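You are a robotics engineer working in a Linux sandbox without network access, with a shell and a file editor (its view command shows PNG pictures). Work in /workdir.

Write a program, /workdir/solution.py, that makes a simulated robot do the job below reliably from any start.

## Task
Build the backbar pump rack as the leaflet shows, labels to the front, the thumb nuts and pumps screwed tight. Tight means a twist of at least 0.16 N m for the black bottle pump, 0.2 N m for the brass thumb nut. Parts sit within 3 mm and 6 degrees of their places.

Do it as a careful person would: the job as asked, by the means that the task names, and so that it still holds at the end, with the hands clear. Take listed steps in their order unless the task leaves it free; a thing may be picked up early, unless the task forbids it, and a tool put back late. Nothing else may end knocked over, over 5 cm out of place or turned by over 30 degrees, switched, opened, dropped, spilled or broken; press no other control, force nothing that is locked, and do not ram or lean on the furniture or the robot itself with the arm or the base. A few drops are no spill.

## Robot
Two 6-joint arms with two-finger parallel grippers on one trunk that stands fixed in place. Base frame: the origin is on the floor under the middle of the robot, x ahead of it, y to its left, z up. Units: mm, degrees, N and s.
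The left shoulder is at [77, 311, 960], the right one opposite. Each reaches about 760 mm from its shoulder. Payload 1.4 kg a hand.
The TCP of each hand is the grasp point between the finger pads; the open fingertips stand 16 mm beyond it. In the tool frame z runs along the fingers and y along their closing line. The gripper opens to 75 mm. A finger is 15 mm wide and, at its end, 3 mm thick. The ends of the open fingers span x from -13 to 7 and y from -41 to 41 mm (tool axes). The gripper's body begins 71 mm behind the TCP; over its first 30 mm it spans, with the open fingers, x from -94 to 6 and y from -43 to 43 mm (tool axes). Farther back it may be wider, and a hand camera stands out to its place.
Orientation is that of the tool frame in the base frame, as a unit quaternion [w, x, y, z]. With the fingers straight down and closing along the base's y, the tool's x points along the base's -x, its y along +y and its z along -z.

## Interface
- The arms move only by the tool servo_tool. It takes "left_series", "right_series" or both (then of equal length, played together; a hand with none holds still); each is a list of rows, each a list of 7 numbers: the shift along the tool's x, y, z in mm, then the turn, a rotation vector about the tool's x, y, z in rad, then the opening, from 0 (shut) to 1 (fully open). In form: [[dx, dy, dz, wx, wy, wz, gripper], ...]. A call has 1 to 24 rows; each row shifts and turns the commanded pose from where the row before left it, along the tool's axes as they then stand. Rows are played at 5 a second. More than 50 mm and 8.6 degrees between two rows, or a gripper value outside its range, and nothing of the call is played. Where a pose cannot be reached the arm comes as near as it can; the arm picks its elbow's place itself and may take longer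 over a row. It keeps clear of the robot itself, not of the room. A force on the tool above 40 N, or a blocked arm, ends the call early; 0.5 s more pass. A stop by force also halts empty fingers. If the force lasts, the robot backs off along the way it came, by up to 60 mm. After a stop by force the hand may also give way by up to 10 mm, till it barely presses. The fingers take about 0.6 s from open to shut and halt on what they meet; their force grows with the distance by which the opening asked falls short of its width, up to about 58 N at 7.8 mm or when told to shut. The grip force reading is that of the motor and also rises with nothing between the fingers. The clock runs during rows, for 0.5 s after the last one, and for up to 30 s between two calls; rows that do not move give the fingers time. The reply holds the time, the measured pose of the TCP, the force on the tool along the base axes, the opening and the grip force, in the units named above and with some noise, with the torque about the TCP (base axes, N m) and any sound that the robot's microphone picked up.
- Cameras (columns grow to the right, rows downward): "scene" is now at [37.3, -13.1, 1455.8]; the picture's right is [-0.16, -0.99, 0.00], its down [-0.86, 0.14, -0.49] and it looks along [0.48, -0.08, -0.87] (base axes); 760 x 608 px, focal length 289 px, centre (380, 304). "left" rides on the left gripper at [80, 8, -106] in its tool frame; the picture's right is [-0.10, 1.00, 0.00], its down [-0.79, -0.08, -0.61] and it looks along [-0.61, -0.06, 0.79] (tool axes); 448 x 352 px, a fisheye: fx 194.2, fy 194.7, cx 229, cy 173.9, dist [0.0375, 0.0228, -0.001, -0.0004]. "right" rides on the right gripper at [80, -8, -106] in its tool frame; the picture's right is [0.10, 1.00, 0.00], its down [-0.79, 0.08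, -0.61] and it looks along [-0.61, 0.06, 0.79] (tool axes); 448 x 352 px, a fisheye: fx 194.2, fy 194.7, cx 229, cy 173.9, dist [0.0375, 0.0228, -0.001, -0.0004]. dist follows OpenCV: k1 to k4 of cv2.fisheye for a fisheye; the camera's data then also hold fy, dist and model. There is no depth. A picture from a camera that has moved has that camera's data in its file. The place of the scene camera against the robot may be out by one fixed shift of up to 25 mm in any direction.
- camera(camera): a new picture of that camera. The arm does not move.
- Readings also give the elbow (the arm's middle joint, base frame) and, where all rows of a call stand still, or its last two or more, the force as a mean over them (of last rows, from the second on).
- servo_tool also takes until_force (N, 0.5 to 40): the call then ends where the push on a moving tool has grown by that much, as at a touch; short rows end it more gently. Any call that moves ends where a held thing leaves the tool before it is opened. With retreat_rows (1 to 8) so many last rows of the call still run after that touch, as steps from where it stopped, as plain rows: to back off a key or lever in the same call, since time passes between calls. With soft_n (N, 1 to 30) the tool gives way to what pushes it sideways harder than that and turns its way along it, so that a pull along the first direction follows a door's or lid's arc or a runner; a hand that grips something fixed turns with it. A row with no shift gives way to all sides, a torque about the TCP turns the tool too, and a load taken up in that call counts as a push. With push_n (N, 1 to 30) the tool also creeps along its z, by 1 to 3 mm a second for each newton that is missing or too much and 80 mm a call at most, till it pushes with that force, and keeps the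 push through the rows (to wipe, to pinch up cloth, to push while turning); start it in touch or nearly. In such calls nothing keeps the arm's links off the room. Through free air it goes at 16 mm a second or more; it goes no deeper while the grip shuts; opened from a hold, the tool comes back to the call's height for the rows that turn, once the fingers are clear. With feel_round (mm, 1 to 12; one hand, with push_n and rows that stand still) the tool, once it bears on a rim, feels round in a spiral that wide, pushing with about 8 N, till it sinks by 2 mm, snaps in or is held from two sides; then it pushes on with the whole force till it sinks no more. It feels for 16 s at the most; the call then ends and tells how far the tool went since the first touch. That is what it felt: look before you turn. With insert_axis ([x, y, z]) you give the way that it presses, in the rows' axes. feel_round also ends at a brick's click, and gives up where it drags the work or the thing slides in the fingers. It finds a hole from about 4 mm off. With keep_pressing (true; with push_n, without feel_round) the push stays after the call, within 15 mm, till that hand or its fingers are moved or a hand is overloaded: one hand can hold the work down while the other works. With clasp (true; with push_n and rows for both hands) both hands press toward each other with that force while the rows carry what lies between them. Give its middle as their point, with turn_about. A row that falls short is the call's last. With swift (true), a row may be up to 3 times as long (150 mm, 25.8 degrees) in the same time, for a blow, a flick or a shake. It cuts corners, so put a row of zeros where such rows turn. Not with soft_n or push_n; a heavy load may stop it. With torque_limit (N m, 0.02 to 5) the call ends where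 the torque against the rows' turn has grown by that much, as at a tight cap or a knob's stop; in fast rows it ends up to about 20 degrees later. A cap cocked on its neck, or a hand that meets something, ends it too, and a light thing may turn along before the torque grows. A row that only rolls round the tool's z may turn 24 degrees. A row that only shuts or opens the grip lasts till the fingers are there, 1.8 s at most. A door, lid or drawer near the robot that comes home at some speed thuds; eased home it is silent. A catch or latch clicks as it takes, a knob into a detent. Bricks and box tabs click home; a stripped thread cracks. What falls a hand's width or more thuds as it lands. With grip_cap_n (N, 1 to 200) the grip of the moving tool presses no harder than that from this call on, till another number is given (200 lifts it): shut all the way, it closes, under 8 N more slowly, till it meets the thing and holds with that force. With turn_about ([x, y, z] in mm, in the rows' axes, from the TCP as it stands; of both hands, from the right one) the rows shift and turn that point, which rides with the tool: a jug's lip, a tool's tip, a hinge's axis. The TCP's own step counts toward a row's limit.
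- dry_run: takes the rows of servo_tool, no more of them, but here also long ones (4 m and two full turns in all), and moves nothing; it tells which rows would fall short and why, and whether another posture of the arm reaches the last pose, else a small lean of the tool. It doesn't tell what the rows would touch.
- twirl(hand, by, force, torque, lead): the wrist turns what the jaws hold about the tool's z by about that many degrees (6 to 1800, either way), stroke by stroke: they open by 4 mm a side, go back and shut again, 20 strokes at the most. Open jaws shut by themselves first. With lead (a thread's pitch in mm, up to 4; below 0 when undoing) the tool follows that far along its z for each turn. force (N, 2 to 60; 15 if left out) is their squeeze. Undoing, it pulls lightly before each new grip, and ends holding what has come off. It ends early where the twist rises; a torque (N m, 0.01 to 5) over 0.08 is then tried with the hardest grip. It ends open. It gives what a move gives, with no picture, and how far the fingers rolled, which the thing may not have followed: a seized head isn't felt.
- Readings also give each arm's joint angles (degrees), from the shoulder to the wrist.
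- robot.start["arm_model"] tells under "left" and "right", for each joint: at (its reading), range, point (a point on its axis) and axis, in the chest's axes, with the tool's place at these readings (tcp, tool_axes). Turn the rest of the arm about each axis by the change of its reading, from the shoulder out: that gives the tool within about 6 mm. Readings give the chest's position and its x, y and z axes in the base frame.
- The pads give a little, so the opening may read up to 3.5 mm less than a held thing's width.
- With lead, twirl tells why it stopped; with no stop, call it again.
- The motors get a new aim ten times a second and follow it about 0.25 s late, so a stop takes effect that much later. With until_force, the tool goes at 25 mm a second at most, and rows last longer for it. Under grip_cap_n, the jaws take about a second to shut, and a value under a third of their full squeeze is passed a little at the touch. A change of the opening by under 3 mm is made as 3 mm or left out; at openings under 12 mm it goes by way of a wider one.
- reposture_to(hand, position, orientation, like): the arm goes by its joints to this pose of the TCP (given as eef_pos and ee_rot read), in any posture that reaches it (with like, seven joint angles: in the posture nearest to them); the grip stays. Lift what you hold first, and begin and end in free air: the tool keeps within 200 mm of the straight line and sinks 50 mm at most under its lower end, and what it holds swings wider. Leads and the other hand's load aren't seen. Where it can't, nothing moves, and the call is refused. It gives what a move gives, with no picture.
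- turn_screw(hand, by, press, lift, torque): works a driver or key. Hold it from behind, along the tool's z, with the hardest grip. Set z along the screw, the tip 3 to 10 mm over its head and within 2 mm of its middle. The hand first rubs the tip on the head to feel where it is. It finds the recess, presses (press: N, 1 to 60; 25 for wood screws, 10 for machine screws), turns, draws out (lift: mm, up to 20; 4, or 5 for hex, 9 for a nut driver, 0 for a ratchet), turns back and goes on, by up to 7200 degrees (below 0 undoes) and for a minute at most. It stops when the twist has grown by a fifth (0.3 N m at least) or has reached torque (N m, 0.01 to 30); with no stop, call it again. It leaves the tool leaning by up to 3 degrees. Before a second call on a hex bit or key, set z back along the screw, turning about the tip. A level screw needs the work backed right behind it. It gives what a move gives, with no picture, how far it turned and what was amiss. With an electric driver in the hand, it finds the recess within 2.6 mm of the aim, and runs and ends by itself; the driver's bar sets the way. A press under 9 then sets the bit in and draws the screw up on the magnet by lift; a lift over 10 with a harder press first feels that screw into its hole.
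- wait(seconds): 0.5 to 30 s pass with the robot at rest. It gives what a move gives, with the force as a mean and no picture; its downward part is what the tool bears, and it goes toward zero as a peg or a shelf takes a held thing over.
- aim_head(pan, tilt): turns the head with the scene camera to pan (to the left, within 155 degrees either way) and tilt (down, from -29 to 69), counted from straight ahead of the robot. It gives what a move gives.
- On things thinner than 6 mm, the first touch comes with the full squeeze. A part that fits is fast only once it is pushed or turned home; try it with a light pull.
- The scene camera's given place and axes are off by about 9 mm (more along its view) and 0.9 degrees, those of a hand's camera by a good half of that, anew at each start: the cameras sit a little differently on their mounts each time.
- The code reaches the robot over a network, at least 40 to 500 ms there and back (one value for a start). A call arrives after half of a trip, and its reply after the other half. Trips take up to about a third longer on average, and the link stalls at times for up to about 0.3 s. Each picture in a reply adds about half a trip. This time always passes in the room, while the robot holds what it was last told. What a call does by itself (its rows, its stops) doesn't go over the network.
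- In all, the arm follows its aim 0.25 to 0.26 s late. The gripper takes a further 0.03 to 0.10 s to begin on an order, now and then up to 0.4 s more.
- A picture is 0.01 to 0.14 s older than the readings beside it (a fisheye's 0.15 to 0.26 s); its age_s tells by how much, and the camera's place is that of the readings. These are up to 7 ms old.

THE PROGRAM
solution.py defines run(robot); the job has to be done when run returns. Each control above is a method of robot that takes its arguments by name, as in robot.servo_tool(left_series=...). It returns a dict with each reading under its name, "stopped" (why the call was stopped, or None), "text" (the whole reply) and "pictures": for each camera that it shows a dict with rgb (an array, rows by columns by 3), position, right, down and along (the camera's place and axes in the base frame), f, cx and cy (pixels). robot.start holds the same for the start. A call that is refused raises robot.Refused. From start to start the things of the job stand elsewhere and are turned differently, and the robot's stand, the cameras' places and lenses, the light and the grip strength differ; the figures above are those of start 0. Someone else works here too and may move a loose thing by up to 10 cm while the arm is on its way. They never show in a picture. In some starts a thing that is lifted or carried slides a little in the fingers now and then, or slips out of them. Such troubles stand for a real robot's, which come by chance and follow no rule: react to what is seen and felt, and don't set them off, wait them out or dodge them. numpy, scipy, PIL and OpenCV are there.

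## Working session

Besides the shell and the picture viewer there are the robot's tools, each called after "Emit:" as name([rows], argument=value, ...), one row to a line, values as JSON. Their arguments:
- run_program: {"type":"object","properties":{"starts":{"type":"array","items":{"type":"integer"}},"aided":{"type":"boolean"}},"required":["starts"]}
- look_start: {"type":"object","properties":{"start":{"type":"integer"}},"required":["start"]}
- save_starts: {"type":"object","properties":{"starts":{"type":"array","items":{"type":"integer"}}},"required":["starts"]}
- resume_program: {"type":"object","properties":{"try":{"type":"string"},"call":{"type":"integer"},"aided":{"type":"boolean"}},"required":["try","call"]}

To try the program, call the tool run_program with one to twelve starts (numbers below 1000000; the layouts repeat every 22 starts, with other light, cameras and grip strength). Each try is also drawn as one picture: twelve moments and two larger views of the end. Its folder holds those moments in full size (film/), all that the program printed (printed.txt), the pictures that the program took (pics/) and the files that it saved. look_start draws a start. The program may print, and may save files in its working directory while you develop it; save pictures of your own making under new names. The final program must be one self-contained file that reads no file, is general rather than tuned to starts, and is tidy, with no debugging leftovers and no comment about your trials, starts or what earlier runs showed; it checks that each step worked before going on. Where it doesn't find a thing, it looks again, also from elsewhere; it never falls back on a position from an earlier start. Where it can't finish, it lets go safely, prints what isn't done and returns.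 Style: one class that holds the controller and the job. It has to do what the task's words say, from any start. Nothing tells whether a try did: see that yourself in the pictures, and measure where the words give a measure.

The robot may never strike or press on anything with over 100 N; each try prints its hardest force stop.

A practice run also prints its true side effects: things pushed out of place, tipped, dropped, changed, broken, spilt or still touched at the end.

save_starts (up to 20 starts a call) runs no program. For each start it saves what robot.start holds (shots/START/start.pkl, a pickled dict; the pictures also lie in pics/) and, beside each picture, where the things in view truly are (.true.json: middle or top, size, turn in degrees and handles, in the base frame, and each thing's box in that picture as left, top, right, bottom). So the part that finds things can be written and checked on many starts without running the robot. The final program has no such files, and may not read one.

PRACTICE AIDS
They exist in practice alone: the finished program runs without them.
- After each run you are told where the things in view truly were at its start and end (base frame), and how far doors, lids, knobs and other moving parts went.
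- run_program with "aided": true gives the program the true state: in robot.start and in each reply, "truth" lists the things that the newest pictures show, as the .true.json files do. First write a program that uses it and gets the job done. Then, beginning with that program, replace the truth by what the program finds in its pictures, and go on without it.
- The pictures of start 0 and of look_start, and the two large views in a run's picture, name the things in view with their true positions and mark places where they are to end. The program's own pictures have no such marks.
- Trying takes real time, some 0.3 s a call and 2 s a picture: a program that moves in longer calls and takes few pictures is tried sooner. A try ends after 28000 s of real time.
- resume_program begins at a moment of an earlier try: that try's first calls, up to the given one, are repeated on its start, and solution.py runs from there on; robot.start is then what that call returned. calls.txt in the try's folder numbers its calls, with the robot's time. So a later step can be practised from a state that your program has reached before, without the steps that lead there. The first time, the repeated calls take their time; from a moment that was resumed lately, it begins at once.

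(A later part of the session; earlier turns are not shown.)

```bash
cd /workdir; sed -n 1,230p src/70_handling.py
```

```text
    # -------------------------------------------------------------- keeping track

    def match(self, names, views, *spreads, carried=(), least=0.3):
        """Moves parts together to where the views show them; tells whether they were seen there.

        All but the first may also shift a little by themselves. A later spread is tried if the fit is poor.
        """
        best, top = [], least
        for k, spread in enumerate(spreads):
            trials, shots = [copy_of(self.parts[name]) for name in names], [copy.copy(view) for view in views]
            loose = ([(trials, trials[0].pose, spread)] + [([trial], trial.pose, PLAY) for trial in trials[1:]]
                     + [([view], shift(*view.pose[:3, 3]), JITTER) for view in shots if len(views) > 1])
            share, count, doubt = fit(loose, trials, shots, self.blockers(*names) + list(carried))
            self.say("match", names[0], len(views), share, count.sum(), to_twist(inverse(self.parts[names[0]].pose) @ trials[0].pose), doubt[:3])
            score = share @ count / max(count.sum(), 10) - 0.08 * k
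            if score > top:
                best, top = trials, score
            if top > 0.55:
                break
        for trial in best:
            self.parts[trial.name].pose = trial.pose
        return bool(best)

    def confirm(self, name, views, spread):
        """Locates a part from some views, of which the last one has to show it by itself."""
        if not (self.match([name], views[-1:], spread * np.array([2, 2, 0.5, 0.1, 0.1, 2]))
                and self.match([name], views, (1.5, 1.5, 0.5, 0.1, 0.1, 1.5))):
            raise Trouble(f"the {name} is not where it was")

    def carried(self, hand):
        return self.tool(hand) @ self.held[hand].pose

    def holds(self, hand):
        return bool(self.held[hand]) and self.gap(hand) > max(self.held[hand].width - 4.5, 0.4)

    def has_slid(self, hand):
        held = self.held[hand]
        return (apply(inverse(held.pose), PAD) - apply(held.grip, PAD))[2] > held.how.slide or lean_of(held.grip @ held.pose) > 10

    def check_grip(self, hand, view):
        """Sees how the held part sits in the fingers; it slides down and swings more readily than it shifts."""
        held, tool = self.held[hand], view.pose @ inverse(view.mount)
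        if not self.holds(hand):
            raise Trouble(f"the {held.name} has slipped out")
        frame, trials = flat_pose(*apply(tool, PAD), yaw_of(tool @ turn(2, 90)) + 90), []
        for spread in ((0.4, 0.4, 2, 0.6, 2.5, 1.5), (2, 0.6, 6, 2, 10, 3)):
            trial = Part(held.name, held.shape, tool @ held.taken)
            (share,), (count,), doubt = fit([([trial], frame, spread)], [trial], [view], self.blockers())
            self.say("in hand", held.name, share, count, to_twist(inverse(frame) @ trial.pose @ inverse(tool @ held.taken) @ frame), doubt, self.gap(hand))
            trials.append((share - 0.08 * len(trials), trial))
            if share > 0.42:
                break
        share, trial = max(trials, key=lambda pair: pair[0])
        if share < 0.2:
            raise Trouble(f"the {held.name} is not in the fingers as it was")
        held.pose = inverse(tool) @ trial.pose
        if trial is not trials[0][1]:
            held.taken = held.pose

    def sight(self, hand, host):
        """Looks at the held part, at the rack and at the part of it that is worked on."""
        for _ in range(2):
            view, carried = self.look(hand), []
            if self.held[hand]:
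                self.check_grip(hand, view)
                if self.has_slid(hand):
                    raise Trouble(f"the {self.held[hand].name} has slid in the fingers")
                carried = [Part("load", self.held[hand].shape, self.carried(hand))]
            if self.match(self.built, [view], (1.2, 1.2, 0.6, 0.12, 0.12, 0.4), (5, 5, 2, 0.3, 0.3, 1.6), carried=carried, least=0.4):
                if host != "rack":
                    self.match([host], [view], (0.6, 0.6, 0.2, 0.2, 0.2, 0.7), carried=carried)
                self.judge(hand)
                return view
        raise Trouble("the rack is not where it was")

    def viewpoints(self, hand, name, pose):
        """Tool poses from which to see a part: high above it, then on either side of the line of sight at a pose."""
        spot, others = apply(pose, PAD), self.obstacles(hand)
        azimuth, tilt, distance = grid(ROUND[::2], (10, 25, 40, 55), (55, 90, 130, 190)).T
        poses = shift(*spot) @ pointing(azimuth, tilt) @ shift(z=-distance)
        joints, spare = self.reach(hand, poses)
        eyes, ahead = apply(poses, self.mount[hand][:3, 3]), unit(spot - apply(pose, self.mount[hand][:3, 3]))
        across, height = np.cross(ahead, unit(spot - eyes)), np.minimum(poses[:, 2, 3], eyes[:, 2] - 20)
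        ease = -np.abs(joints - self.reach(hand, pose)[0]).max(1) / 180 - np.abs(joints[:, 4] - 90) ** 3 / 2e6
        worth = ease + 170 * np.linalg.norm(across, axis=1) / np.linalg.norm(spot - eyes, axis=1)
        planes = np.concatenate([p.planes(3) for p in others if p.name != name])

        def best(worth, allowed):
            return list(itertools.islice((i for i in np.argsort(-worth) if allowed[i] and spare[i] > 8
                                          and not hidden(spot[None], eyes[i], planes, own=True)[0]
                                          and clearance(self.riding(hand), poses[[i]], others)[0] > 18
                                          and self.arm_gap(hand, joints[i], others) > 10), 1))

        sides = sorted(best(worth, across[:, 2] > 0.25) + best(worth, across[:, 2] < -0.25),
                       key=lambda i: np.abs(joints[i] - self.joints(hand)).max())
        return poses[best(ease + np.minimum(height, 160) / 40 - distance / 200, height > 80) + sides]

    # -------------------------------------------------------------- taking

    def staleness(self, name, hand, grips):
        """A penalty for grips like those that have been tried already."""
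        return sum((5 * np.exp(-np.abs(grips[:, :3, 2] - tried.grip[:3, 2]).sum(1) / 0.5)
                    for tried in self.tried if (tried.name, tried.hand) == (name, hand)), np.zeros(len(grips)))

    def plan(self, parts, goals, how):
        """The best way, of those not tried in vain, by which one of some like parts gets to one of the goal poses."""
        options = []
        for part, hand, (k, goal) in itertools.product(parts, SIDE, enumerate(goals)):
            take, put = part.pose @ how.grips, goal @ shift(z=how.depth if how.torque else 0) @ how.grips
            last = goal @ flat_pose(0, 0, how.depth - 3, -FIRST_TWIST) @ how.grips if how.torque else put
            poses = np.stack([take, shift(z=15) @ take @ shift(z=-25), shift(z=how.lift) @ take, last, last @ shift(z=-30),
                              shift(z=how.depth + how.over + how.tail + 18) @ goal @ how.grips, put], 1)
            joints, spare = self.reach(hand, poses)
            ease = (-10 * np.exp(-spare[:, [0, 3, 6]].min(1).clip(0) / 30) - 6 * np.exp(-spare.min(1).clip(0) / 8)
                    - how.penalties - lean_of(goal) / 3 - np.abs(joints[..., 4] - 90).max(1) ** 3 / 1e5
                    - self.staleness(part.name, hand, how.grips))
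            options += [(ease[i], part, hand, k, i, poses[i], joints[i]) for i in np.flatnonzero(spare.min(1) > 2)]
        best, top = None, -np.inf
        for ease, part, hand, k, i, poses, joints in sorted(options, key=lambda o: -o[0]):
            if ease + 10 <= top:
                break
            others = self.others(part.name)
            gripper = Part("gripper", gripper_shape(round(how.openings[i]), 2), np.eye(4))
            planes = np.concatenate([p.planes() for p in others])
            ease -= 3 * sum(hidden(apply(pose, [PAD]), apply(pose, self.mount[hand][:3, 3]), planes, own=True)[0] for pose in poses[[0, 6]])
            if ease + 10 <= top:
                continue
            room = min(10, *clearance([gripper], shift(z=7) @ poses, others), *(self.arm_gap(hand, q, others) for q in joints[[0, 3]]))
            if (room > 1 and ease + room > top and clearance([gripper], poses[[0, 1, 3, 4]], others).min() > 0.5
                    and self.can_close(Part(part.name, part.shape, inverse(how.grips[i])), how.widths[i])):
                best, top = Plan(part.name, hand, how.grips[i], how.widths[i], how.openings[i], k, ease + room), ease + room
                self.report = np.array([top, room, self.reach(hand, poses)[1].min(), self.reach(hand, poses[[0, 6]])[1].min()])
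        return best

    @staticmethod
    def can_close(held, width):
        return clearance([Part("gripper", gripper_shape(round(width + 4)), np.eye(4))], [np.eye(4)], [held], floor=False)[0] > 0.5

    def use(self, hand):
        """Parks the other hand, out of this one's way."""
        for other in SIDE:
            if other != hand and np.abs(self.joints(other) - PARKED).max() > 6:
                self.park(other)

    def take(self, plan):
        """Picks a part up."""
        name, hand, grip, width = plan[:4]
        part, how, views = self.parts[name], HANDLING[kind_of(name)], []
        self.say("plan", name, hand, self.report, yaw_of(part.pose @ grip @ turn(2, 180)), 180 - lean_of(grip), width)
        self.use(hand)
        self.opening[hand] = plan.opening
        for pose in self.viewpoints(hand, name, part.pose @ grip):
            self.travel(hand, pose)
            views.append(self.look(hand))
            self.confirm(name, views, 1.5 if len(views) == 1 else 1)
        self.travel(hand, shift(z=15) @ part.pose @ grip @ shift(z=-25))
        self.glide(hand, shift(z=13) @ part.pose @ grip, 8)
        self.confirm(name, views[-2:] + [self.look(hand)], 1)
        self.tried.append(plan)
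        self.settle(hand, part.pose @ grip, PAD, 1.5, hover=10)
        self.say("neared", self.settle(hand, part.pose @ grip, PAD, 1.2))
        seat = inverse(self.tool(hand)) @ part.pose
        self.set_opening(hand, 0, grip_cap_n=how.force)
        self.say("closed", self.gap(hand), self.reply[f"{hand}_finger_force"])
        if not max(width - 4.5, 0.4) < self.gap(hand) < width + 3:
            raise Trouble(f"the fingers missed the {name}")
        held = self.held[hand] = Part(name, part.shape, shift(y=-apply(seat @ grip, PAD)[1]) @ seat)
        held.taken, held.source, held.how, held.seat = held.pose, part.pose, how, None
        held.grip, held.width, held.opening = grip, width, plan.opening
        del self.parts[name]
        self.glide(hand, shift(z=how.lift) @ self.tool(hand), 8)
        self.check_grip(hand, self.look(hand))

    # -------------------------------------------------------------- putting

    def move_part(self, hand, pose, step=3, **options):
        self.glide(hand, pose @ inverse(self.held[hand].pose), step, **options)

    def hover(self, hand, pose, enough):
        """Brings the held part to where a dip takes it to a pose."""
        held = self.held[hand]
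        length = np.ptp(held.shape.skin[:, 1])
        return self.settle(hand, pose @ inverse(held.pose), held.pose[:3, 3], enough, 9 + held.how.over, length * (length > 40))

    def enter(self, hand):
        """Feels for the mouth of its place with the held part, touch by touch, till the part goes in."""
        held, how, rim = self.held[hand], self.held[hand].how, [0.2]

        def past_mouth():
            return (self.carried(hand) - self.place_of(held))[:3, 3] - how.depth * Z

        for touch, spot in enumerate(landing_spots(how)):
            offset = shift(*apply(turn(2, yaw_of(self.tool(hand) @ turn(2, 90)) - 90), np.r_[spot, how.depth]))
            self.hover(hand, offset @ self.place_of(held), 1.5 * how.slack)
            self.sight(hand, held.host)
            goal, inside = self.place_of(held), max(np.percentile(rim, 60) - 1.4, -2.3)
            error = self.hover(hand, offset @ goal, 0.45 * how.slack)
            for _ in range(2):
                self.dip(hand, held.pose[:3, 3], past_mouth()[2] + 5.5)
                if past_mouth()[2] < inside - 0.8 or self.trailing(hand)[1] > 1.1:
                    break
            self.say("touched", touch, spot, error, apply(turn(2, -yaw_of(self.tool(hand) @ turn(2, 90)) + 90), past_mouth()), self.trailing(hand))
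            if past_mouth()[2] > inside and not how.torque:
                self.wiggle(hand, shift(z=-5) @ offset @ goal)
                self.say("wiggled", apply(turn(2, -yaw_of(self.tool(hand) @ turn(2, 90)) + 90), past_mouth()))
            rim.append(past_mouth()[2])
            if rim[-1] < inside and np.linalg.norm(past_mouth()[:2]) < 4 + how.slack + 0.1 * touch:
                if self.take_thread(hand) if how.torque else self.lower(hand, goal):
                    self.say("entered", touch, apply(turn(2, -yaw_of(self.tool(hand) @ turn(2, 90)) + 90), past_mouth()))
                    return
                if not how.torque:
                    self.move_part(hand, shift(z=how.depth + how.over + 3) @ goal, free=False)
            for _ in range(3):
                if past_mouth()[2] < how.over + 5:
                    self.dip(hand, held.pose[:3, 3], past_mouth()[2] - how.over - 11)
        raise Trouble(f"the {held.name} doesn't go in")

    def wiggle(self, hand, pose):
        """Presses the held part toward a pose while turning it to and fro."""
        held = self.held[hand]
        swing = np.degrees(4 / np.ptp(held.shape.skin[:, 1])) * np.array([0.5, 1, 0.3, -0.4, -1, -0.4, 0])
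        self.follow(hand, pose @ turn(2, swing) @ inverse(held.pose), free=False)

    def take_thread(self, hand):
        """Twists the held part, and tries by a light pull whether its thread has taken."""
        start, turns = self.carried(hand), turn(2, np.linspace(0, -FIRST_TWIST, 10)[1:])
        self.follow(hand, shift(z=-2) @ start @ turns @ inverse(self.held[hand].pose), free=False)
        twisted = self.carried(hand)
        self.say("twisted", (twisted - start)[:3, 3])
```

```bash
cd /workdir; sed -n 230,440p src/70_handling.py; cat tools/devmix.py tools/full1.py tools/ed.py
```

```text
        self.say("twisted", (twisted - start)[:3, 3])
        if np.linalg.norm((twisted - start)[:2, 3]) < 4.5:
            self.move_part(hand, shift(z=9.5) @ twisted, 3.5, free=False)
            rise = (self.carried(hand) - twisted)[2, 3]
            self.say("pulled", rise, self.reply[f"{hand}_ft_force"])
            if rise < 5:
                return True
        self.move_part(hand, shift(z=14) @ twisted, 4)
        self.move_part(hand, shift(z=14) @ start)
        return False

    def lower(self, hand, goal):
        """Lowers the held part from the mouth of its place; tells whether it gets to its seat."""
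        stalls, fall = 0, self.held[hand].how.fall
        for _ in range(18):
            off = (self.carried(hand) - goal)[:3, 3]
            aim = shift(*off[:2] / 2, max(off[2] - 9, -3)) @ goal
            if stalls:
                self.wiggle(hand, aim)
            else:
                self.move_part(hand, aim, 2, free=False)
            left = (self.carried(hand) - goal)[2, 3]
            self.say("lowered", to_twist(inverse(goal) @ self.carried(hand)), self.trailing(hand))
            stalls = (stalls + 1) * (left > off[2] - 1.5)
            if left < 1.2 or stalls > 2 * (left > fall):
                break
        return left < fall

    def release(self, hand):
        """Opens the fingers, once the arm has stopped pushing or pulling, so that it doesn't spring away."""
        held = self.held[hand]
        self.drive(hand, [self.joints(hand)], free=False)
        held.pose, self.parts[held.name], self.held[hand] = self.carried(hand), held, None
        self.set_opening(hand, held.opening)

    def withdraw(self, hand):
        self.glide(hand, shift(z=6) @ self.tool(hand) @ shift(z=-30), 8)

    def place_of(self, part):
        return self.parts[part.host].pose @ part.seat

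    def put(self, hand):
        """Carries the held part to its place, and sets it in."""
        held, how = self.held[hand], self.held[hand].how

        def over(height):
            return shift(z=how.depth + how.over + height) @ self.place_of(held) @ inverse(held.pose)

        self.travel(hand, shift(-how.aside) @ over(how.tail + 12 if how.tail else 24))
        self.sight(hand, held.host)
        if how.aside:
            self.travel(hand, over(22))
        for height in (how.tail + 6, how.tail - 20, 12) if how.tail else (12,):
            self.glide(hand, over(height), 6)
        self.enter(hand)

    def seated(self, name, views):
        """Whether the views show a part that was let go in its place."""
        part = self.parts[name]
        place = part.pose = self.place_of(part)
        seen = self.match([name], views, (0.7, 0.7, 1.5, 0.7, 0.7, 0.7), (2, 2, 4, 2.5, 2.5, 3))
        return seen and np.linalg.norm((part.pose - place)[:3, 3]) < 4 and lean_of(part.pose) < 5

    def lift_clear(self, hand):
        """Lifts the hand straight up till it is clear of everything, as far as the arm reaches."""
        poses = shift(z=np.arange(0, 141, 5.0)) @ self.tool(hand)
        poses = poses[:1 + np.cumprod(self.reach(hand, poses[1:])[1] > 0).sum()]
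        gaps = clearance(self.riding(hand), poses, self.obstacles(hand), 9)
        self.drive(hand, self.reach(hand, poses[:gaps.argmax() + 1])[0])

    def set_down(self, hand, pose):
        """Stands the held part on the table or on its support."""
        held, how = self.held[hand], self.held[hand].how
        self.travel(hand, shift(z=how.lift + 4) @ pose @ inverse(held.pose))
        with contextlib.suppress(Trouble):
            self.check_grip(hand, self.look(hand))
        for spot in landing_spots(how)[6:16]:
            self.hover(hand, shift(*spot, how.lift - how.over - 14) @ pose, 0.8)
            if self.lower(hand, shift(*spot) @ pose):
                self.release(hand)
                held.pose = flat_pose(*held.pose[:2, 3], pose[2, 3], yaw_of(held.pose))
                return self.withdraw(hand)
            self.move_part(hand, shift(z=how.lift) @ pose, 5)
        raise Trouble(f"the {held.name} can't be set down")

    # -------------------------------------------------------------- screwing

    def free_opening(self, name):
        """The opening at which the fingers pass all round a part."""
        return round(2 * np.linalg.norm(self.parts[name].shape.skin[:, :2], axis=1).max() + 10)

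    def sweep(self, name, place):
        """The hand and the grips, from first to last, of the best clockwise stroke round a place."""
        how, others, axis = HANDLING[kind_of(name)], self.others(name), shift(*place[:3, 3])
        wide, narrow = (Part("gripper", gripper_shape(w, 3), np.eye(4)) for w in (self.free_opening(name), round(how.widths[0] + 12)))
        best, top = None, -np.inf
        for hand, row in itertools.product(SIDE, np.flatnonzero(TILTS >= 25)):
            grips = how.grips[row::len(TILTS)][::-1]
            poses = axis @ grips
            joints, spare = self.reach(hand, np.stack([poses, shift(z=12) @ poses], 1))
            good = (spare.min(1) > 12) & (np.abs(joints[:, 0, 4] - 90) < 68)
            good[good] = clearance([wide], RAISED @ poses[good], others) > 2.5
            good[good] = clearance([narrow], shift(z=3) @ poses[good], others) > 2.5
            good[good] = [self.arm_gap(hand, q, others) > 3 for q in joints[good, 0]]
            runs = ndimage.label(good)[0]
            run = np.flatnonzero(good & (runs == np.argmax(np.bincount(runs, good))))
            run = run[max(len(run) - 19, 0) // 2:][:19]
            if len(run) < 4:
                continue
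            worth = (len(run) - 6 * np.exp(-spare[run, 0].min() / 25) - row / 10
                     - 2 * self.staleness(f"turning {name}", hand, grips[run]).mean())
            if how.tail:  # a stroke has to take the nozzle past a finger, and one has to be left at the end
                worth += (2 * min(len(run) - 1 - np.ptp(nozzle_zone(grips[0])) / STEP, 4)
                          + 2 * min(len(run) - 1 - first_grip(poses[run], place), 4) - 0.5 * len(run))
            if worth > top:
                best, top = (hand, grips[run]), worth
                self.report = np.array([len(run), spare[run].min(), len(run) - 1 - np.ptp(nozzle_zone(grips[0])) / STEP, len(run) - 1 - first_grip(poses[run], place)])
        if best is None:
            raise Trouble(f"no room to turn the {name}")
        return best

    def circle(self, hand, poses, index, wide, narrow=None):
        """Opens the fingers and takes them round a part to one of some poses; with narrow they come down there to grip."""
        now = np.argmax(poses[:, :3, 2] @ self.tool(hand)[:3, 2])
        steps = np.linspace(now, index, (abs(index - now) + 3) // 2).round().astype(int)
        rows = [(self.joints(hand), opening) for opening in (0, self.gap(hand) + 10) if self.opening[hand] == 0]
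        rows += [(joints, wide) for joints in self.reach(hand, RAISED @ poses[steps])[0]]
        if narrow:
            rows += zip(self.reach(hand, shift(z=np.array([3, 0])) @ poses[index])[0], (wide, narrow))
        path, openings = zip(*rows)
        self.drive(hand, np.array(path), openings=openings, swift=True)

    def twist(self, hand, poses, how):
        """Turns what the fingers have closed on as the poses turn; gives the angle, and whether it met its torque."""
        start = self.tool(hand)
        poses = shift(*-start[:3, 1] * apply(inverse(start) @ poses[0], PAD)[1]) @ poses
        sink = shift(z=-how.pitch * STEP / 360 * np.arange(1, len(poses)))
        try:
            self.follow(hand, sink @ poses[1:] @ inverse(poses[0]) @ start, free=False, torque_limit=how.torque)
            stopped = self.reply[f"{hand}_wrist_torque"][2] > how.torque + 0.1
            self.say("turned", self.trailing(hand), self.reply[f"{hand}_wrist_torque"], self.reply[f"{hand}_ft_force"], self.gap(hand))
        except Stopped as stop:
            stopped = "torque" in str(stop) or "left the tool" in str(stop)
            if not stopped:
                raise
        return max(-wrap(yaw_of(self.tool(hand) @ inverse(start))) - 5 * stopped, 0), stopped

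    def screw(self, name):
        """Turns a part that has taken its thread, stroke by stroke, till it has twice met its torque at the thread's end."""
        part, how = self.parts[name], HANDLING[kind_of(name)]
        hand, grips = self.sweep(name, self.place_of(part))
        self.tried.append(Plan(f"turning {name}", hand, grips[len(grips) // 2], *[None] * 4))
        self.say("sweep", hand, self.report, wrap(yaw_of(grips[0]) + 180), 180 - lean_of(grips[0]))

        def ring():
            part.pose = self.place_of(part) @ flat_pose(0, 0, max(part.to_go, 0) / 360 * how.pitch, part.to_go)
            return shift(*part.pose[:3, 3]) @ grips

        front, opening, width = np.abs(grips[:, 1, 2]).argmin(), self.free_opening(name), how.widths[0]
        self.use(hand)
        self.opening[hand] = opening
        self.travel(hand, RAISED @ ring()[front] @ shift(z=-32))
        self.glide(hand, RAISED @ ring()[front], 5)
        stops = misses = 0
        for count in range(int(2 * how.turns * 360 / STEP / (len(grips) - 1)) + 10):
            if stops or misses or count % 3 == 0 or how.tail and part.to_go < 200:
                if count:
                    self.circle(hand, ring(), front, opening)
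                view = self.sight(hand, part.host)
                if how.tail:
                    ring()
                    reckoned = part.pose
                    self.match([name], [view], (0.5, 0.5, 0.7, 0, 0, 14 if stops or misses else 5))
                    part.to_go += yaw_of(inverse(reckoned) @ part.pose)
            poses = ring()
            if stops >= 2 and part.to_go < (25 if how.tail else 450):
                self.mark(f"{name} tight", hand=hand, grips=grips)
                return self.withdraw(hand)
            if stops == 4:
                break
            first = first_grip(poses, part.pose) if how.tail else 0
            self.circle(hand, poses, first, opening, width + 12)
            self.settle(hand, poses[first], PAD, 2.5)
            self.set_opening(hand, 0, grip_cap_n=how.force)
            self.say("stroke", count, first, (self.tool(hand) - poses[first])[:3, 3], part.to_go, self.gap(hand), self.tru(name), self.tru("rack"))
            misses = (misses + 1) * (not width - 4.5 < self.gap(hand) < width + 1)
            if misses >= 3 and self.gap(hand) < width:
                self.built.remove(name)
                self.lost.add(name)
                raise Trouble(f"the {name} is not on its thread")
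            if misses == 0 or misses > 1 and self.gap(hand) > width:
                angle = 45 if stops else max(part.to_go, 0) + 105 / how.pitch
                angle, stopped = self.twist(hand, poses[first:][:int(angle / STEP) + 1], how)
                self.say("stroke turned", angle, stopped)
                part.to_go, stops = part.to_go - angle, (stops + 1) * stopped
        raise Trouble(f"the {name} doesn't get tight")

    def mark(self, name, **values):
        pass

    def judge(self, hand):
        pass


import pickle, time, traceback, os, glob
np.set_printoptions(precision=2, suppress=True, linewidth=170)
class Spy:
    """dev only: records every call"""
    def __init__(s, robot):
        s.r=robot; s.start=robot.start; s.Refused=robot.Refused; s.n=0; s.calls=[]; s.truth=robot.start.get('truth'); s.t=0
    def __getattr__(s, name):
        def f(**kw):
            r=getattr(s.r,name)(**kw); s.n+=1
            if r.get('truth'): s.truth=r['truth']
            s.t=r.get('time_s',s.t)
            s.calls.append((s.n,name,kw,{k:v for k,v in r.items() if k not in('pictures','text','truth')}))
            extra=[l[:200] for l in r['text'].split('\n') if name!='camera' and l.strip() and not l.startswith(('time_s','left_','right_','chest','head pan')) and 'joints allow' not in l]
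            if r.get('stopped') or extra: log('   [call',s.n,'stopped:',r.get('stopped'),extra,']')
            return r
        return f
LOG=[None];T0=time.time()
def log(*a):
    if LOG[0] is None: LOG[0]=open('log.txt','w')
    print(*[x.round(2) if isinstance(x,np.ndarray) else round(float(x),2) if isinstance(x,(float,np.floating)) else x for x in a],file=LOG[0],flush=True)
def slim(v):
    return {k:(cv2.imencode('.png',x)[1] if k=='rgb' else copy.deepcopy(x)) for k,x in v.__dict__.items()}
def fat(d):
    v=View.__new__(View);v.__dict__.update(d);v.rgb=cv2.imdecode(d['rgb'],1);return v
class Dev(RackBuilder):
    def __init__(s, robot):
        s.views=[]; s.marks={}; s.drives=[]; s.live=[]; spy=Spy(robot)
        if 'left' not in (spy.start.get('pictures') or {}) or 'right' not in spy.start['pictures']:
            old=pickle.load(open('/workdir/shots/0/start.pkl','rb'));spy.start={**old,**spy.start,'pictures':old['pictures']}
        super().__init__(spy)
    def look(s, *a, **k):
        v=super().look(*a, **k); s.note(v); return v
    def note(s,v):
        v.call=s.robot.n; v.truth=s.robot.truth; s.views.append(slim(v)); s.live.append(v) if not s.parts else None
    def note_drive(s,hand,path,run,side,free):
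        s.drives.append((s.robot.n,hand,s.read_joints(hand),s.trailing(hand),run,side,free,s.friction[hand].edges.copy(),np.array(path),s.joints(hand),s.held[hand] and s.held[hand].name))
    def say(s,*w): log('%d %.0f'%(s.robot.n,s.robot.t),*w)
    def mark(s,name,/,**k):
        s.marks[name]=(s.robot.n,s.getstate(),k);log('MARK',name,'call',s.robot.n)
    def restore(s,run,name):
        L=pickle.load(open(f'/workdir/runs/{run}/log.pkl','rb'));n,S,k=L['marks'][name];s.setstate(S);s.robot.n=n;return k
    def true(s,name):
        return [t for t in s.robot.truth if name in t['name']]
    PEEK=False
    def truly(s,name):
        if not (s.robot.truth and s.PEEK): return ''
        h=next((h for h in SIDE if s.held[h]),None) or max(SIDE,key=lambda h:np.abs(s.joints(h)-PARKED).max())
        s.look(h);return s.tru(name)
    MID={'nut':(0,0,6.3),'pump':(-5.6,0,-27),'bottle':(0,0,61.3),'keeper':(0,0,2.3),'pan':(0,0,7.8),'grate':(0,0,12.3),'tag':(0,0,18),'rack':(0,0,61)}
    def pick(s,name,pose):
        w=name.split();key={'nut':'thumb nut','pump':'bottle pump','keeper':'keeper','rack':'pump rack','pan':'drip pan'}.get(w[0],w[0]);kind=w[-1]
        T=[t for t in s.true(key) if kind.isdigit() or kind in t['name']]
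        at=apply(inverse(s.base['left']),pose[:3,3])
        return min(T,key=lambda t:np.linalg.norm(t['centre']-at)) if T else None
    def where(s,name):
        h=next((h for h in SIDE if s.held[h] and s.held[h].name==name),None)
        return s.carried(h) if h else s.parts[name].pose
    def tru(s,name):
        if not s.robot.truth: return ''
        t=s.pick(name,s.where(name));return t and '<%d %d %d y%d t%d>'%(*t['centre'],t['yaw'],t['tilt'])
    def judge(s,hand):
        """true minus estimated place of the held part against the rack"""
        if not (s.robot.truth and s.held[hand]): return
        n=s.held[hand].name;t=s.pick(n,s.carried(hand));r=s.pick('rack',s.parts['rack'].pose)
        if not(t and r): return
        R=flat_pose(*(r['centre']-61*Z),r['yaw']+90);e=inverse(s.parts['rack'].pose)@s.carried(hand)
        log('   ERR',n,(apply(inverse(R),t['centre'])-apply(e,s.MID[kind_of(n)])).round(1),'tilt',t['tilt'],round(lean_of(e),1),'az',round(wrap(yaw_of(s.tool(hand))+180)),'rack',r['centre'],r['yaw'])
    def save(s):
        pickle.dump(dict(views=[slim(v) for v in s.live]+s.views[len(s.live):],drives=s.drives,calls=s.robot.calls,state=s.getstate(),marks=s.marks),open('log.pkl','wb'))
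    def getstate(s):
        st={k:x for k,x in s.__dict__.items() if k not in('robot','reply','views','live','drives','marks','parts','held')}
        st['tried']=[tuple(p) for p in s.tried]
        st['friction']={h:f.__dict__ for h,f in s.friction.items()}
        enc=lambda p:p and {**p.__dict__,'how':None,'shape':next(k for k,x in SHAPES.items() if x is p.shape)}
        return copy.deepcopy((st,{k:enc(p) for k,p in s.parts.items()},{k:enc(p) for k,p in s.held.items()},{k:x for k,x in s.reply.items() if k not in('pictures','text')}))
    def setstate(s,S):
        def dec(d):
            if not d: return None
            p=Part.__new__(Part);p.__dict__.update(d);p.shape=SHAPES[d['shape']];p.how=next((HANDLING[k] for k in HANDLING if k in p.name),None);return p
        s.built=['rack'];fr=s.friction;s.__dict__.update(S[0]);[fr[h].__dict__.update(f) for h,f in S[0].get('friction',{}).items()];s.friction=fr;s.tried=[Plan(*p) for p in S[0].get('tried',[]) if len(p)==len(Plan._fields)];s.parts={k:dec(d) for k,d in S[1].items() if k!='table'};s.held={k:dec(d) for k,d in S[2].items()};s.reply=S[3]
import resource,re
def START():
    import json
    T=json.load(open('/workdir/tools/starts.json'));k=min(T,key=lambda k:np.linalg.norm(np.subtract(T[k],FIRST[0])))
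    return int(k) if np.linalg.norm(np.subtract(T[k],FIRST[0]))<2 else -1
FIRST=[None]
def run(robot):
    FIRST[0]=robot.start['left_eef_pos']
    d=Dev(robot)
    try: job(d)
    finally: d.save(); log('cpu',time.process_time(),'robot',d.robot.t,'calls',d.robot.n,'rss',resource.getrusage(0).ru_maxrss//1000,'wall',time.time()-T0)
CAP=2500
class Capped(BaseException): pass
_play=Dev.play
def play(d,*a,**k):
    if d.robot.t>CAP: raise Capped()
    return _play(d,*a,**k)
Dev.play=play
def job(d,first=0):
    try:
        if not d.parts: d.survey();d.mark('surveyed')
        failed=0
        for k,(names,host,seats) in enumerate(assembly_steps()):
            if k<first or host not in d.built or (k in (4,5) and 'keeper' not in d.built): continue
            log('=== STEP',k,names);d.mark(f'step {k}')
            try:
                d.build(names,host,seats);name=d.built[-1]
                log('DONE',round(d.robot.t),name,to_twist(inverse(d.parts[host].pose@seats[0])@d.parts[name].pose),d.tru(name),d.tru(host))
            except Exception as t:
                log('FAILED',t if isinstance(t,Trouble) else traceback.format_exc());failed+=1
                if failed>1: return
                try: d.recover([],0)
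                except Exception as t: log('FAILED recover',traceback.format_exc());return
            d.save() if k%4==3 else 0
        for h in SIDE: d.free_hand(h)
        print('built',len(d.built)-1,'in',round(d.robot.t))
    except Capped: log('CAPPED');print('capped')
def sub(f,a,b,n=1):
    f='/workdir/'+f;s=open(f).read();assert s.count(a)>=1,(f,a);assert n==0 or s.count(a)==n,(f,a,s.count(a));open(f,'w').write(s.replace(a,b))
def cut(f,a,b,new):
    f='/workdir/'+f;s=open(f).read();i=s.index(a);j=s.index(b,i) if b else len(s);open(f,'w').write(s[:i]+new+s[j:])
G,CAM,SH,FI,GR,C,SU,H,J=('src/'+n+'.py' for n in '10_geometry 20_camera 30_shapes 40_fitting 45_grips 50_control 60_survey 70_handling 80_job'.split())
```

```bash
cd /workdir; ls runs | grep 036; for s in 27 34 39 35; do echo "=== $s"; grep -nE "TROUBLE|DONE|FAILED|=== STEP" runs/036_start$s/log.txt | cut -c1-170; done
```

```text
036_start22
036_start23
036_start25
036_start27
036_start29
036_start32
036_start34
036_start35
036_start37
036_start39
036_start40
036_start41
=== 27
18:=== STEP 0 ['purple bottle']
53:DONE 135 purple bottle [ 0.84 -0.09  1.31 -0.2   0.85  0.43] <618 37 809 y90 t0> <574 -35 801 y-90 t0>
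54:=== STEP 1 ['orange bottle']
165:DONE 261 orange bottle [ 0.82 -0.64  1.22 -0.09  1.12  1.  ] <618 -35 809 y90 t0> <574 -35 801 y-90 t0>
166:=== STEP 2 ['green bottle']
211:DONE 341 green bottle [ 0.25 -0.49  0.85  0.18 -0.48 -0.74] <617 -107 809 y-90 t0> <574 -35 801 y-90 t0>
212:=== STEP 3 ['keeper']
258:DONE 408 keeper [ 0.41  0.6  -0.3   0.09 -0.14  0.01] <618 -35 850 y90 t0> <574 -35 801 y-90 t0>
259:=== STEP 4 ['nut 1', 'nut 2']
469:DONE 788 nut 1 [  0.     0.     0.35  -0.     0.   127.56] <615 89 859 y-83 t0> <573 -35 801 y-89 t0>
470:=== STEP 5 ['nut 1', 'nut 2']
596:DONE 1039 nut 2 [ 0.    0.    0.25  0.    0.   89.49] <616 -158 859 y-99 t0> <572 -35 801 y-90 t0>
597:=== STEP 6 ['pump 1', 'pump 2', 'pump 3']
745:DONE 1277 pump 1 [ 0.    0.    0.    0.   -0.   -6.01] <610 -107 830 y-94 t0> <616 -107 809 y-89 t0>
746:=== STEP 7 ['pump 1', 'pump 2', 'pump 3']
902:DONE 1518 pump 2 [ 0.    0.    0.03 -0.   -0.    3.02] <609 -35 830 y-87 t0> <615 -35 809 y90 t0>
903:=== STEP 8 ['pump 1', 'pump 2', 'pump 3']
1035:DONE 1731 pump 3 [ 0.    0.    0.01  0.   -0.    1.61] <609 36 830 y-88 t0> <615 37 809 y91 t0>
1036:=== STEP 9 ['pan']
1075:DONE 1795 pan [ 0.24  0.13  0.49  0.44  0.18 -0.19] <551 -35 756 y90 t0> <572 -35 801 y-90 t0>
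1076:=== STEP 10 ['grate']
1124:DONE 1868 grate [ 0.52  0.26  1.29 -0.41  0.46  0.04] <550 -34 764 y91 t0> <550 -35 756 y91 t0>
1125:=== STEP 11 ['purple tag']
1460:DONE 2296 purple tag [ 0.19  0.51  0.71 -0.31  0.17  0.03] <507 36 766 y-89 t0> <572 -35 801 y-90 t0>
1461:=== STEP 12 ['orange tag']
1496:DONE 2350 orange tag [-0.01  0.31  0.94 -0.27  0.07  0.05] <508 -35 766 y-90 t0> <572 -35 801 y-90 t0>
1497:=== STEP 13 ['green tag']
1536:DONE 2402 green tag [ 0.04  0.36  1.33 -0.16  0.09  0.04] <508 -107 766 y-90 t0> <572 -35 801 y-90 t0>
=== 34
18:=== STEP 0 ['purple bottle']
54:DONE 150 purple bottle [-0.06  0.03  1.83 -0.37 -0.38  0.52] <517 137 809 y89 t0> <474 65 801 y-90 t0>
55:=== STEP 1 ['orange bottle']
90:DONE 209 orange bottle [-0.03  0.21  1.49 -0.33 -0.03  0.14] <517 66 809 y-90 t0> <474 65 801 y-90 t0>
91:=== STEP 2 ['green bottle']
125:DONE 257 green bottle [-0.31 -0.16  1.47 -0.39 -0.02  0.46] <517 -7 809 y89 t0> <474 65 801 y-90 t0>
126:=== STEP 3 ['keeper']
178:DONE 350 keeper [ 0.45  0.73  0.22  0.09 -0.22 -0.15] <518 66 850 y90 t0> <474 65 801 y-90 t0>
179:=== STEP 4 ['nut 1', 'nut 2']
289:DONE 599 nut 1 [-0.    0.    0.22 -0.   -0.   80.67] <516 189 859 y148 t0> <473 66 801 y-90 t0>
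290:=== STEP 5 ['nut 1', 'nut 2']
569:480 957 TROUBLE the nut 2 doesn't go in
669:DONE 1170 nut 2 [ 0.    0.    0.26  0.    0.   94.33] <515 -58 859 y42 t0> <472 65 801 y-90 t0>
670:=== STEP 6 ['pump 1', 'pump 2', 'pump 3']
773:DONE 1374 pump 2 [-0.    0.    0.    0.   -0.   -0.56] <509 -7 830 y-91 t0> <515 -7 809 y90 t0>
774:=== STEP 7 ['pump 1', 'pump 2', 'pump 3']
890:DONE 1590 pump 3 [ 0.    0.    0.   -0.   -0.   -0.48] <509 65 831 y-89 t0> <515 65 809 y-89 t0>
891:=== STEP 8 ['pump 1', 'pump 2', 'pump 3']
1004:DONE 1786 pump 1 [-0.    0.    0.02  0.    0.    2.12] <510 136 830 y-87 t0> <516 137 809 y91 t0>
1005:=== STEP 9 ['pan']
1040:DONE 1848 pan [-0.12 -0.11 -0.24  0.26  0.1  -0.07] <450 64 756 y90 t0> <472 65 801 y-90 t0>
1041:=== STEP 10 ['grate']
1081:DONE 1908 grate [-0.01  0.27  1.8  -0.23 -0.19 -0.2 ] <451 64 764 y89 t0> <450 64 756 y89 t0>
1082:=== STEP 11 ['purple tag']
1125:DONE 1975 purple tag [-0.03  0.15  0.72 -0.21  0.03  0.12] <408 138 766 y-90 t0> <472 65 801 y-90 t0>
1126:=== STEP 12 ['orange tag']
1160:DONE 2033 orange tag [ 0.1   0.1   0.51 -0.11  0.09  0.03] <408 65 766 y-90 t0> <472 65 801 y-90 t0>
1161:=== STEP 13 ['green tag']
1198:DONE 2096 green tag [ 0.07  0.24  0.96 -0.25  0.08  0.04] <407 -6 766 y-90 t0> <472 65 801 y-90 t0>
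=== 39
18:=== STEP 0 ['purple bottle']
56:DONE 161 purple bottle [ 1.85 -2.06  1.87 -1.45 -1.64 -0.14] <567 37 809 y-89 t0> <524 -35 801 y-90 t0>
57:=== STEP 1 ['orange bottle']
93:DONE 214 orange bottle [-0.37 -0.18  1.25 -0.46 -0.05  0.61] <568 -36 809 y90 t0> <524 -35 801 y-90 t0>
94:=== STEP 2 ['green bottle']
129:DONE 273 green bottle [-0.17  0.16  0.83 -0.67 -0.14  0.17] <567 -107 809 y-91 t0> <524 -35 801 y-90 t0>
130:=== STEP 3 ['keeper']
164:DONE 341 keeper [-0.2   0.02  0.    0.14 -0.23 -0.07] <567 -36 850 y90 t0> <524 -35 801 y-90 t0>
165:=== STEP 4 ['nut 1', 'nut 2']
413:344 657 TROUBLE the nut 1 doesn't go in
516:DONE 893 nut 1 [ 0.   -0.    0.15 -0.   -0.   55.06] <566 89 859 y-79 t0> <524 -34 801 y-90 t0>
517:=== STEP 5 ['nut 1', 'nut 2']
704:DONE 1236 nut 2 [ 0.    0.    0.24  0.    0.   87.39] <566 -158 859 y-66 t0> <523 -35 801 y-90 t0>
705:=== STEP 6 ['pump 1', 'pump 2', 'pump 3']
846:DONE 1526 pump 1 [  0.     0.     0.     0.    -0.   -61.12] <559 -106 831 y-90 t0> <565 -106 809 y-90 t0>
847:=== STEP 7 ['pump 1', 'pump 2', 'pump 3']
998:DONE 1787 pump 2 [ 0.    0.    0.03  0.   -0.    3.26] <560 -35 831 y-87 t0> <566 -35 809 y91 t0>
999:=== STEP 8 ['pump 1', 'pump 2', 'pump 3']
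1107:DONE 1990 pump 3 [0.   0.   0.03 0.   0.   3.4 ] <560 37 831 y-90 t0> <566 37 809 y-89 t0>
1108:=== STEP 9 ['pan']
1142:DONE 2053 pan [-0.05  0.25  0.08  0.33  0.03  0.28] <501 -35 756 y90 t0> <523 -35 801 y-90 t0>
1143:=== STEP 10 ['grate']
1147:945 2059 TROUBLE the grate is not where it was
1191:DONE 2202 grate [ 0.24 -0.32  1.53 -0.35 -0.06 -0.21] <501 -36 764 y90 t0> <500 -35 756 y90 t0>
1192:=== STEP 11 ['purple tag']
1227:DONE 2260 purple tag [-0.06 -0.46  0.56  0.15  0.02  0.02] <458 37 766 y-90 t0> <523 -35 801 y-90 t0>
1228:=== STEP 12 ['orange tag']
1281:DONE 2357 orange tag [-0.03  0.2   0.53 -0.13  0.   -0.01] <458 -35 766 y-90 t0> <523 -35 801 y-90 t0>
1282:=== STEP 13 ['green tag']
1340:DONE 2457 green tag [ 0.15  0.11  0.72 -0.14  0.11  0.08] <458 -107 766 y-89 t0> <523 -35 801 y-90 t0>
=== 35
18:=== STEP 0 ['purple bottle']
58:DONE 142 purple bottle [-0.22 -0.02  1.69 -0.18 -0.19  0.33] <567 87 809 y90 t0> <524 15 801 y-90 t0>
59:=== STEP 1 ['orange bottle']
100:DONE 196 orange bottle [-0.06  0.53  1.13  0.57 -0.56 -0.31] <567 16 809 y-90 t0> <524 15 801 y-90 t0>
101:=== STEP 2 ['green bottle']
140:DONE 245 green bottle [-0.3  -0.31  0.59  0.34 -0.05  0.73] <567 -57 809 y-89 t0> <524 15 801 y-90 t0>
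141:=== STEP 3 ['keeper']
192:DONE 324 keeper [ 0.07  0.56  0.07  0.38 -0.04 -0.13] <567 16 850 y90 t0> <524 15 801 y-90 t0>
193:=== STEP 4 ['nut 1', 'nut 2']
326:DONE 578 nut 1 [  0.     0.     0.    -0.     0.   -37.13] <567 139 859 y29 t0> <524 16 801 y-90 t0>
327:=== STEP 5 ['nut 1', 'nut 2']
349:325 614 TROUBLE the right arm stopped in row 11 (right hand): the held thing left the tool; the commanded pose is now the measured one
369:381 710 TROUBLE the nut 2 is not where it was
402:446 820 TROUBLE the nut 2 has slid in the fingers
429:507 922 TROUBLE the nut 2 is not where it was
444:555 1002 TROUBLE the nut 2 is not where it was
463:604 1089 TROUBLE the nut 2 is not where it was
483:654 1176 TROUBLE the nut 2 is not where it was
503:708 1272 TROUBLE the nut 2 is not where it was
505:FAILED the nut 2 is not where it was
516:=== STEP 6 ['pump 1', 'pump 2', 'pump 3']
539:774 1384 TROUBLE the fingers missed the pump 3
672:DONE 1678 pump 1 [  0.     0.     0.    -0.     0.   -37.32] <562 -53 831 y-127 t0> <567 -57 809 y-89 t0>
673:=== STEP 7 ['pump 1', 'pump 2', 'pump 3']
837:DONE 1930 pump 2 [ 0.    0.    0.03  0.   -0.    3.17] <561 15 831 y-86 t0> <567 15 809 y-89 t0>
838:=== STEP 8 ['pump 1', 'pump 2', 'pump 3']
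973:DONE 2133 pump 3 [-0.    0.    0.01 -0.    0.    0.83] <561 87 831 y-87 t0> <567 87 809 y91 t0>
974:=== STEP 9 ['pan']
1013:DONE 2199 pan [ 0.43  0.    1.33  1.18  0.02 -0.24] <503 27 760 y-90 t2> <524 15 801 y-90 t0>
1014:=== STEP 10 ['grate']
1127:1353 2394 TROUBLE the grate has slid in the fingers
```

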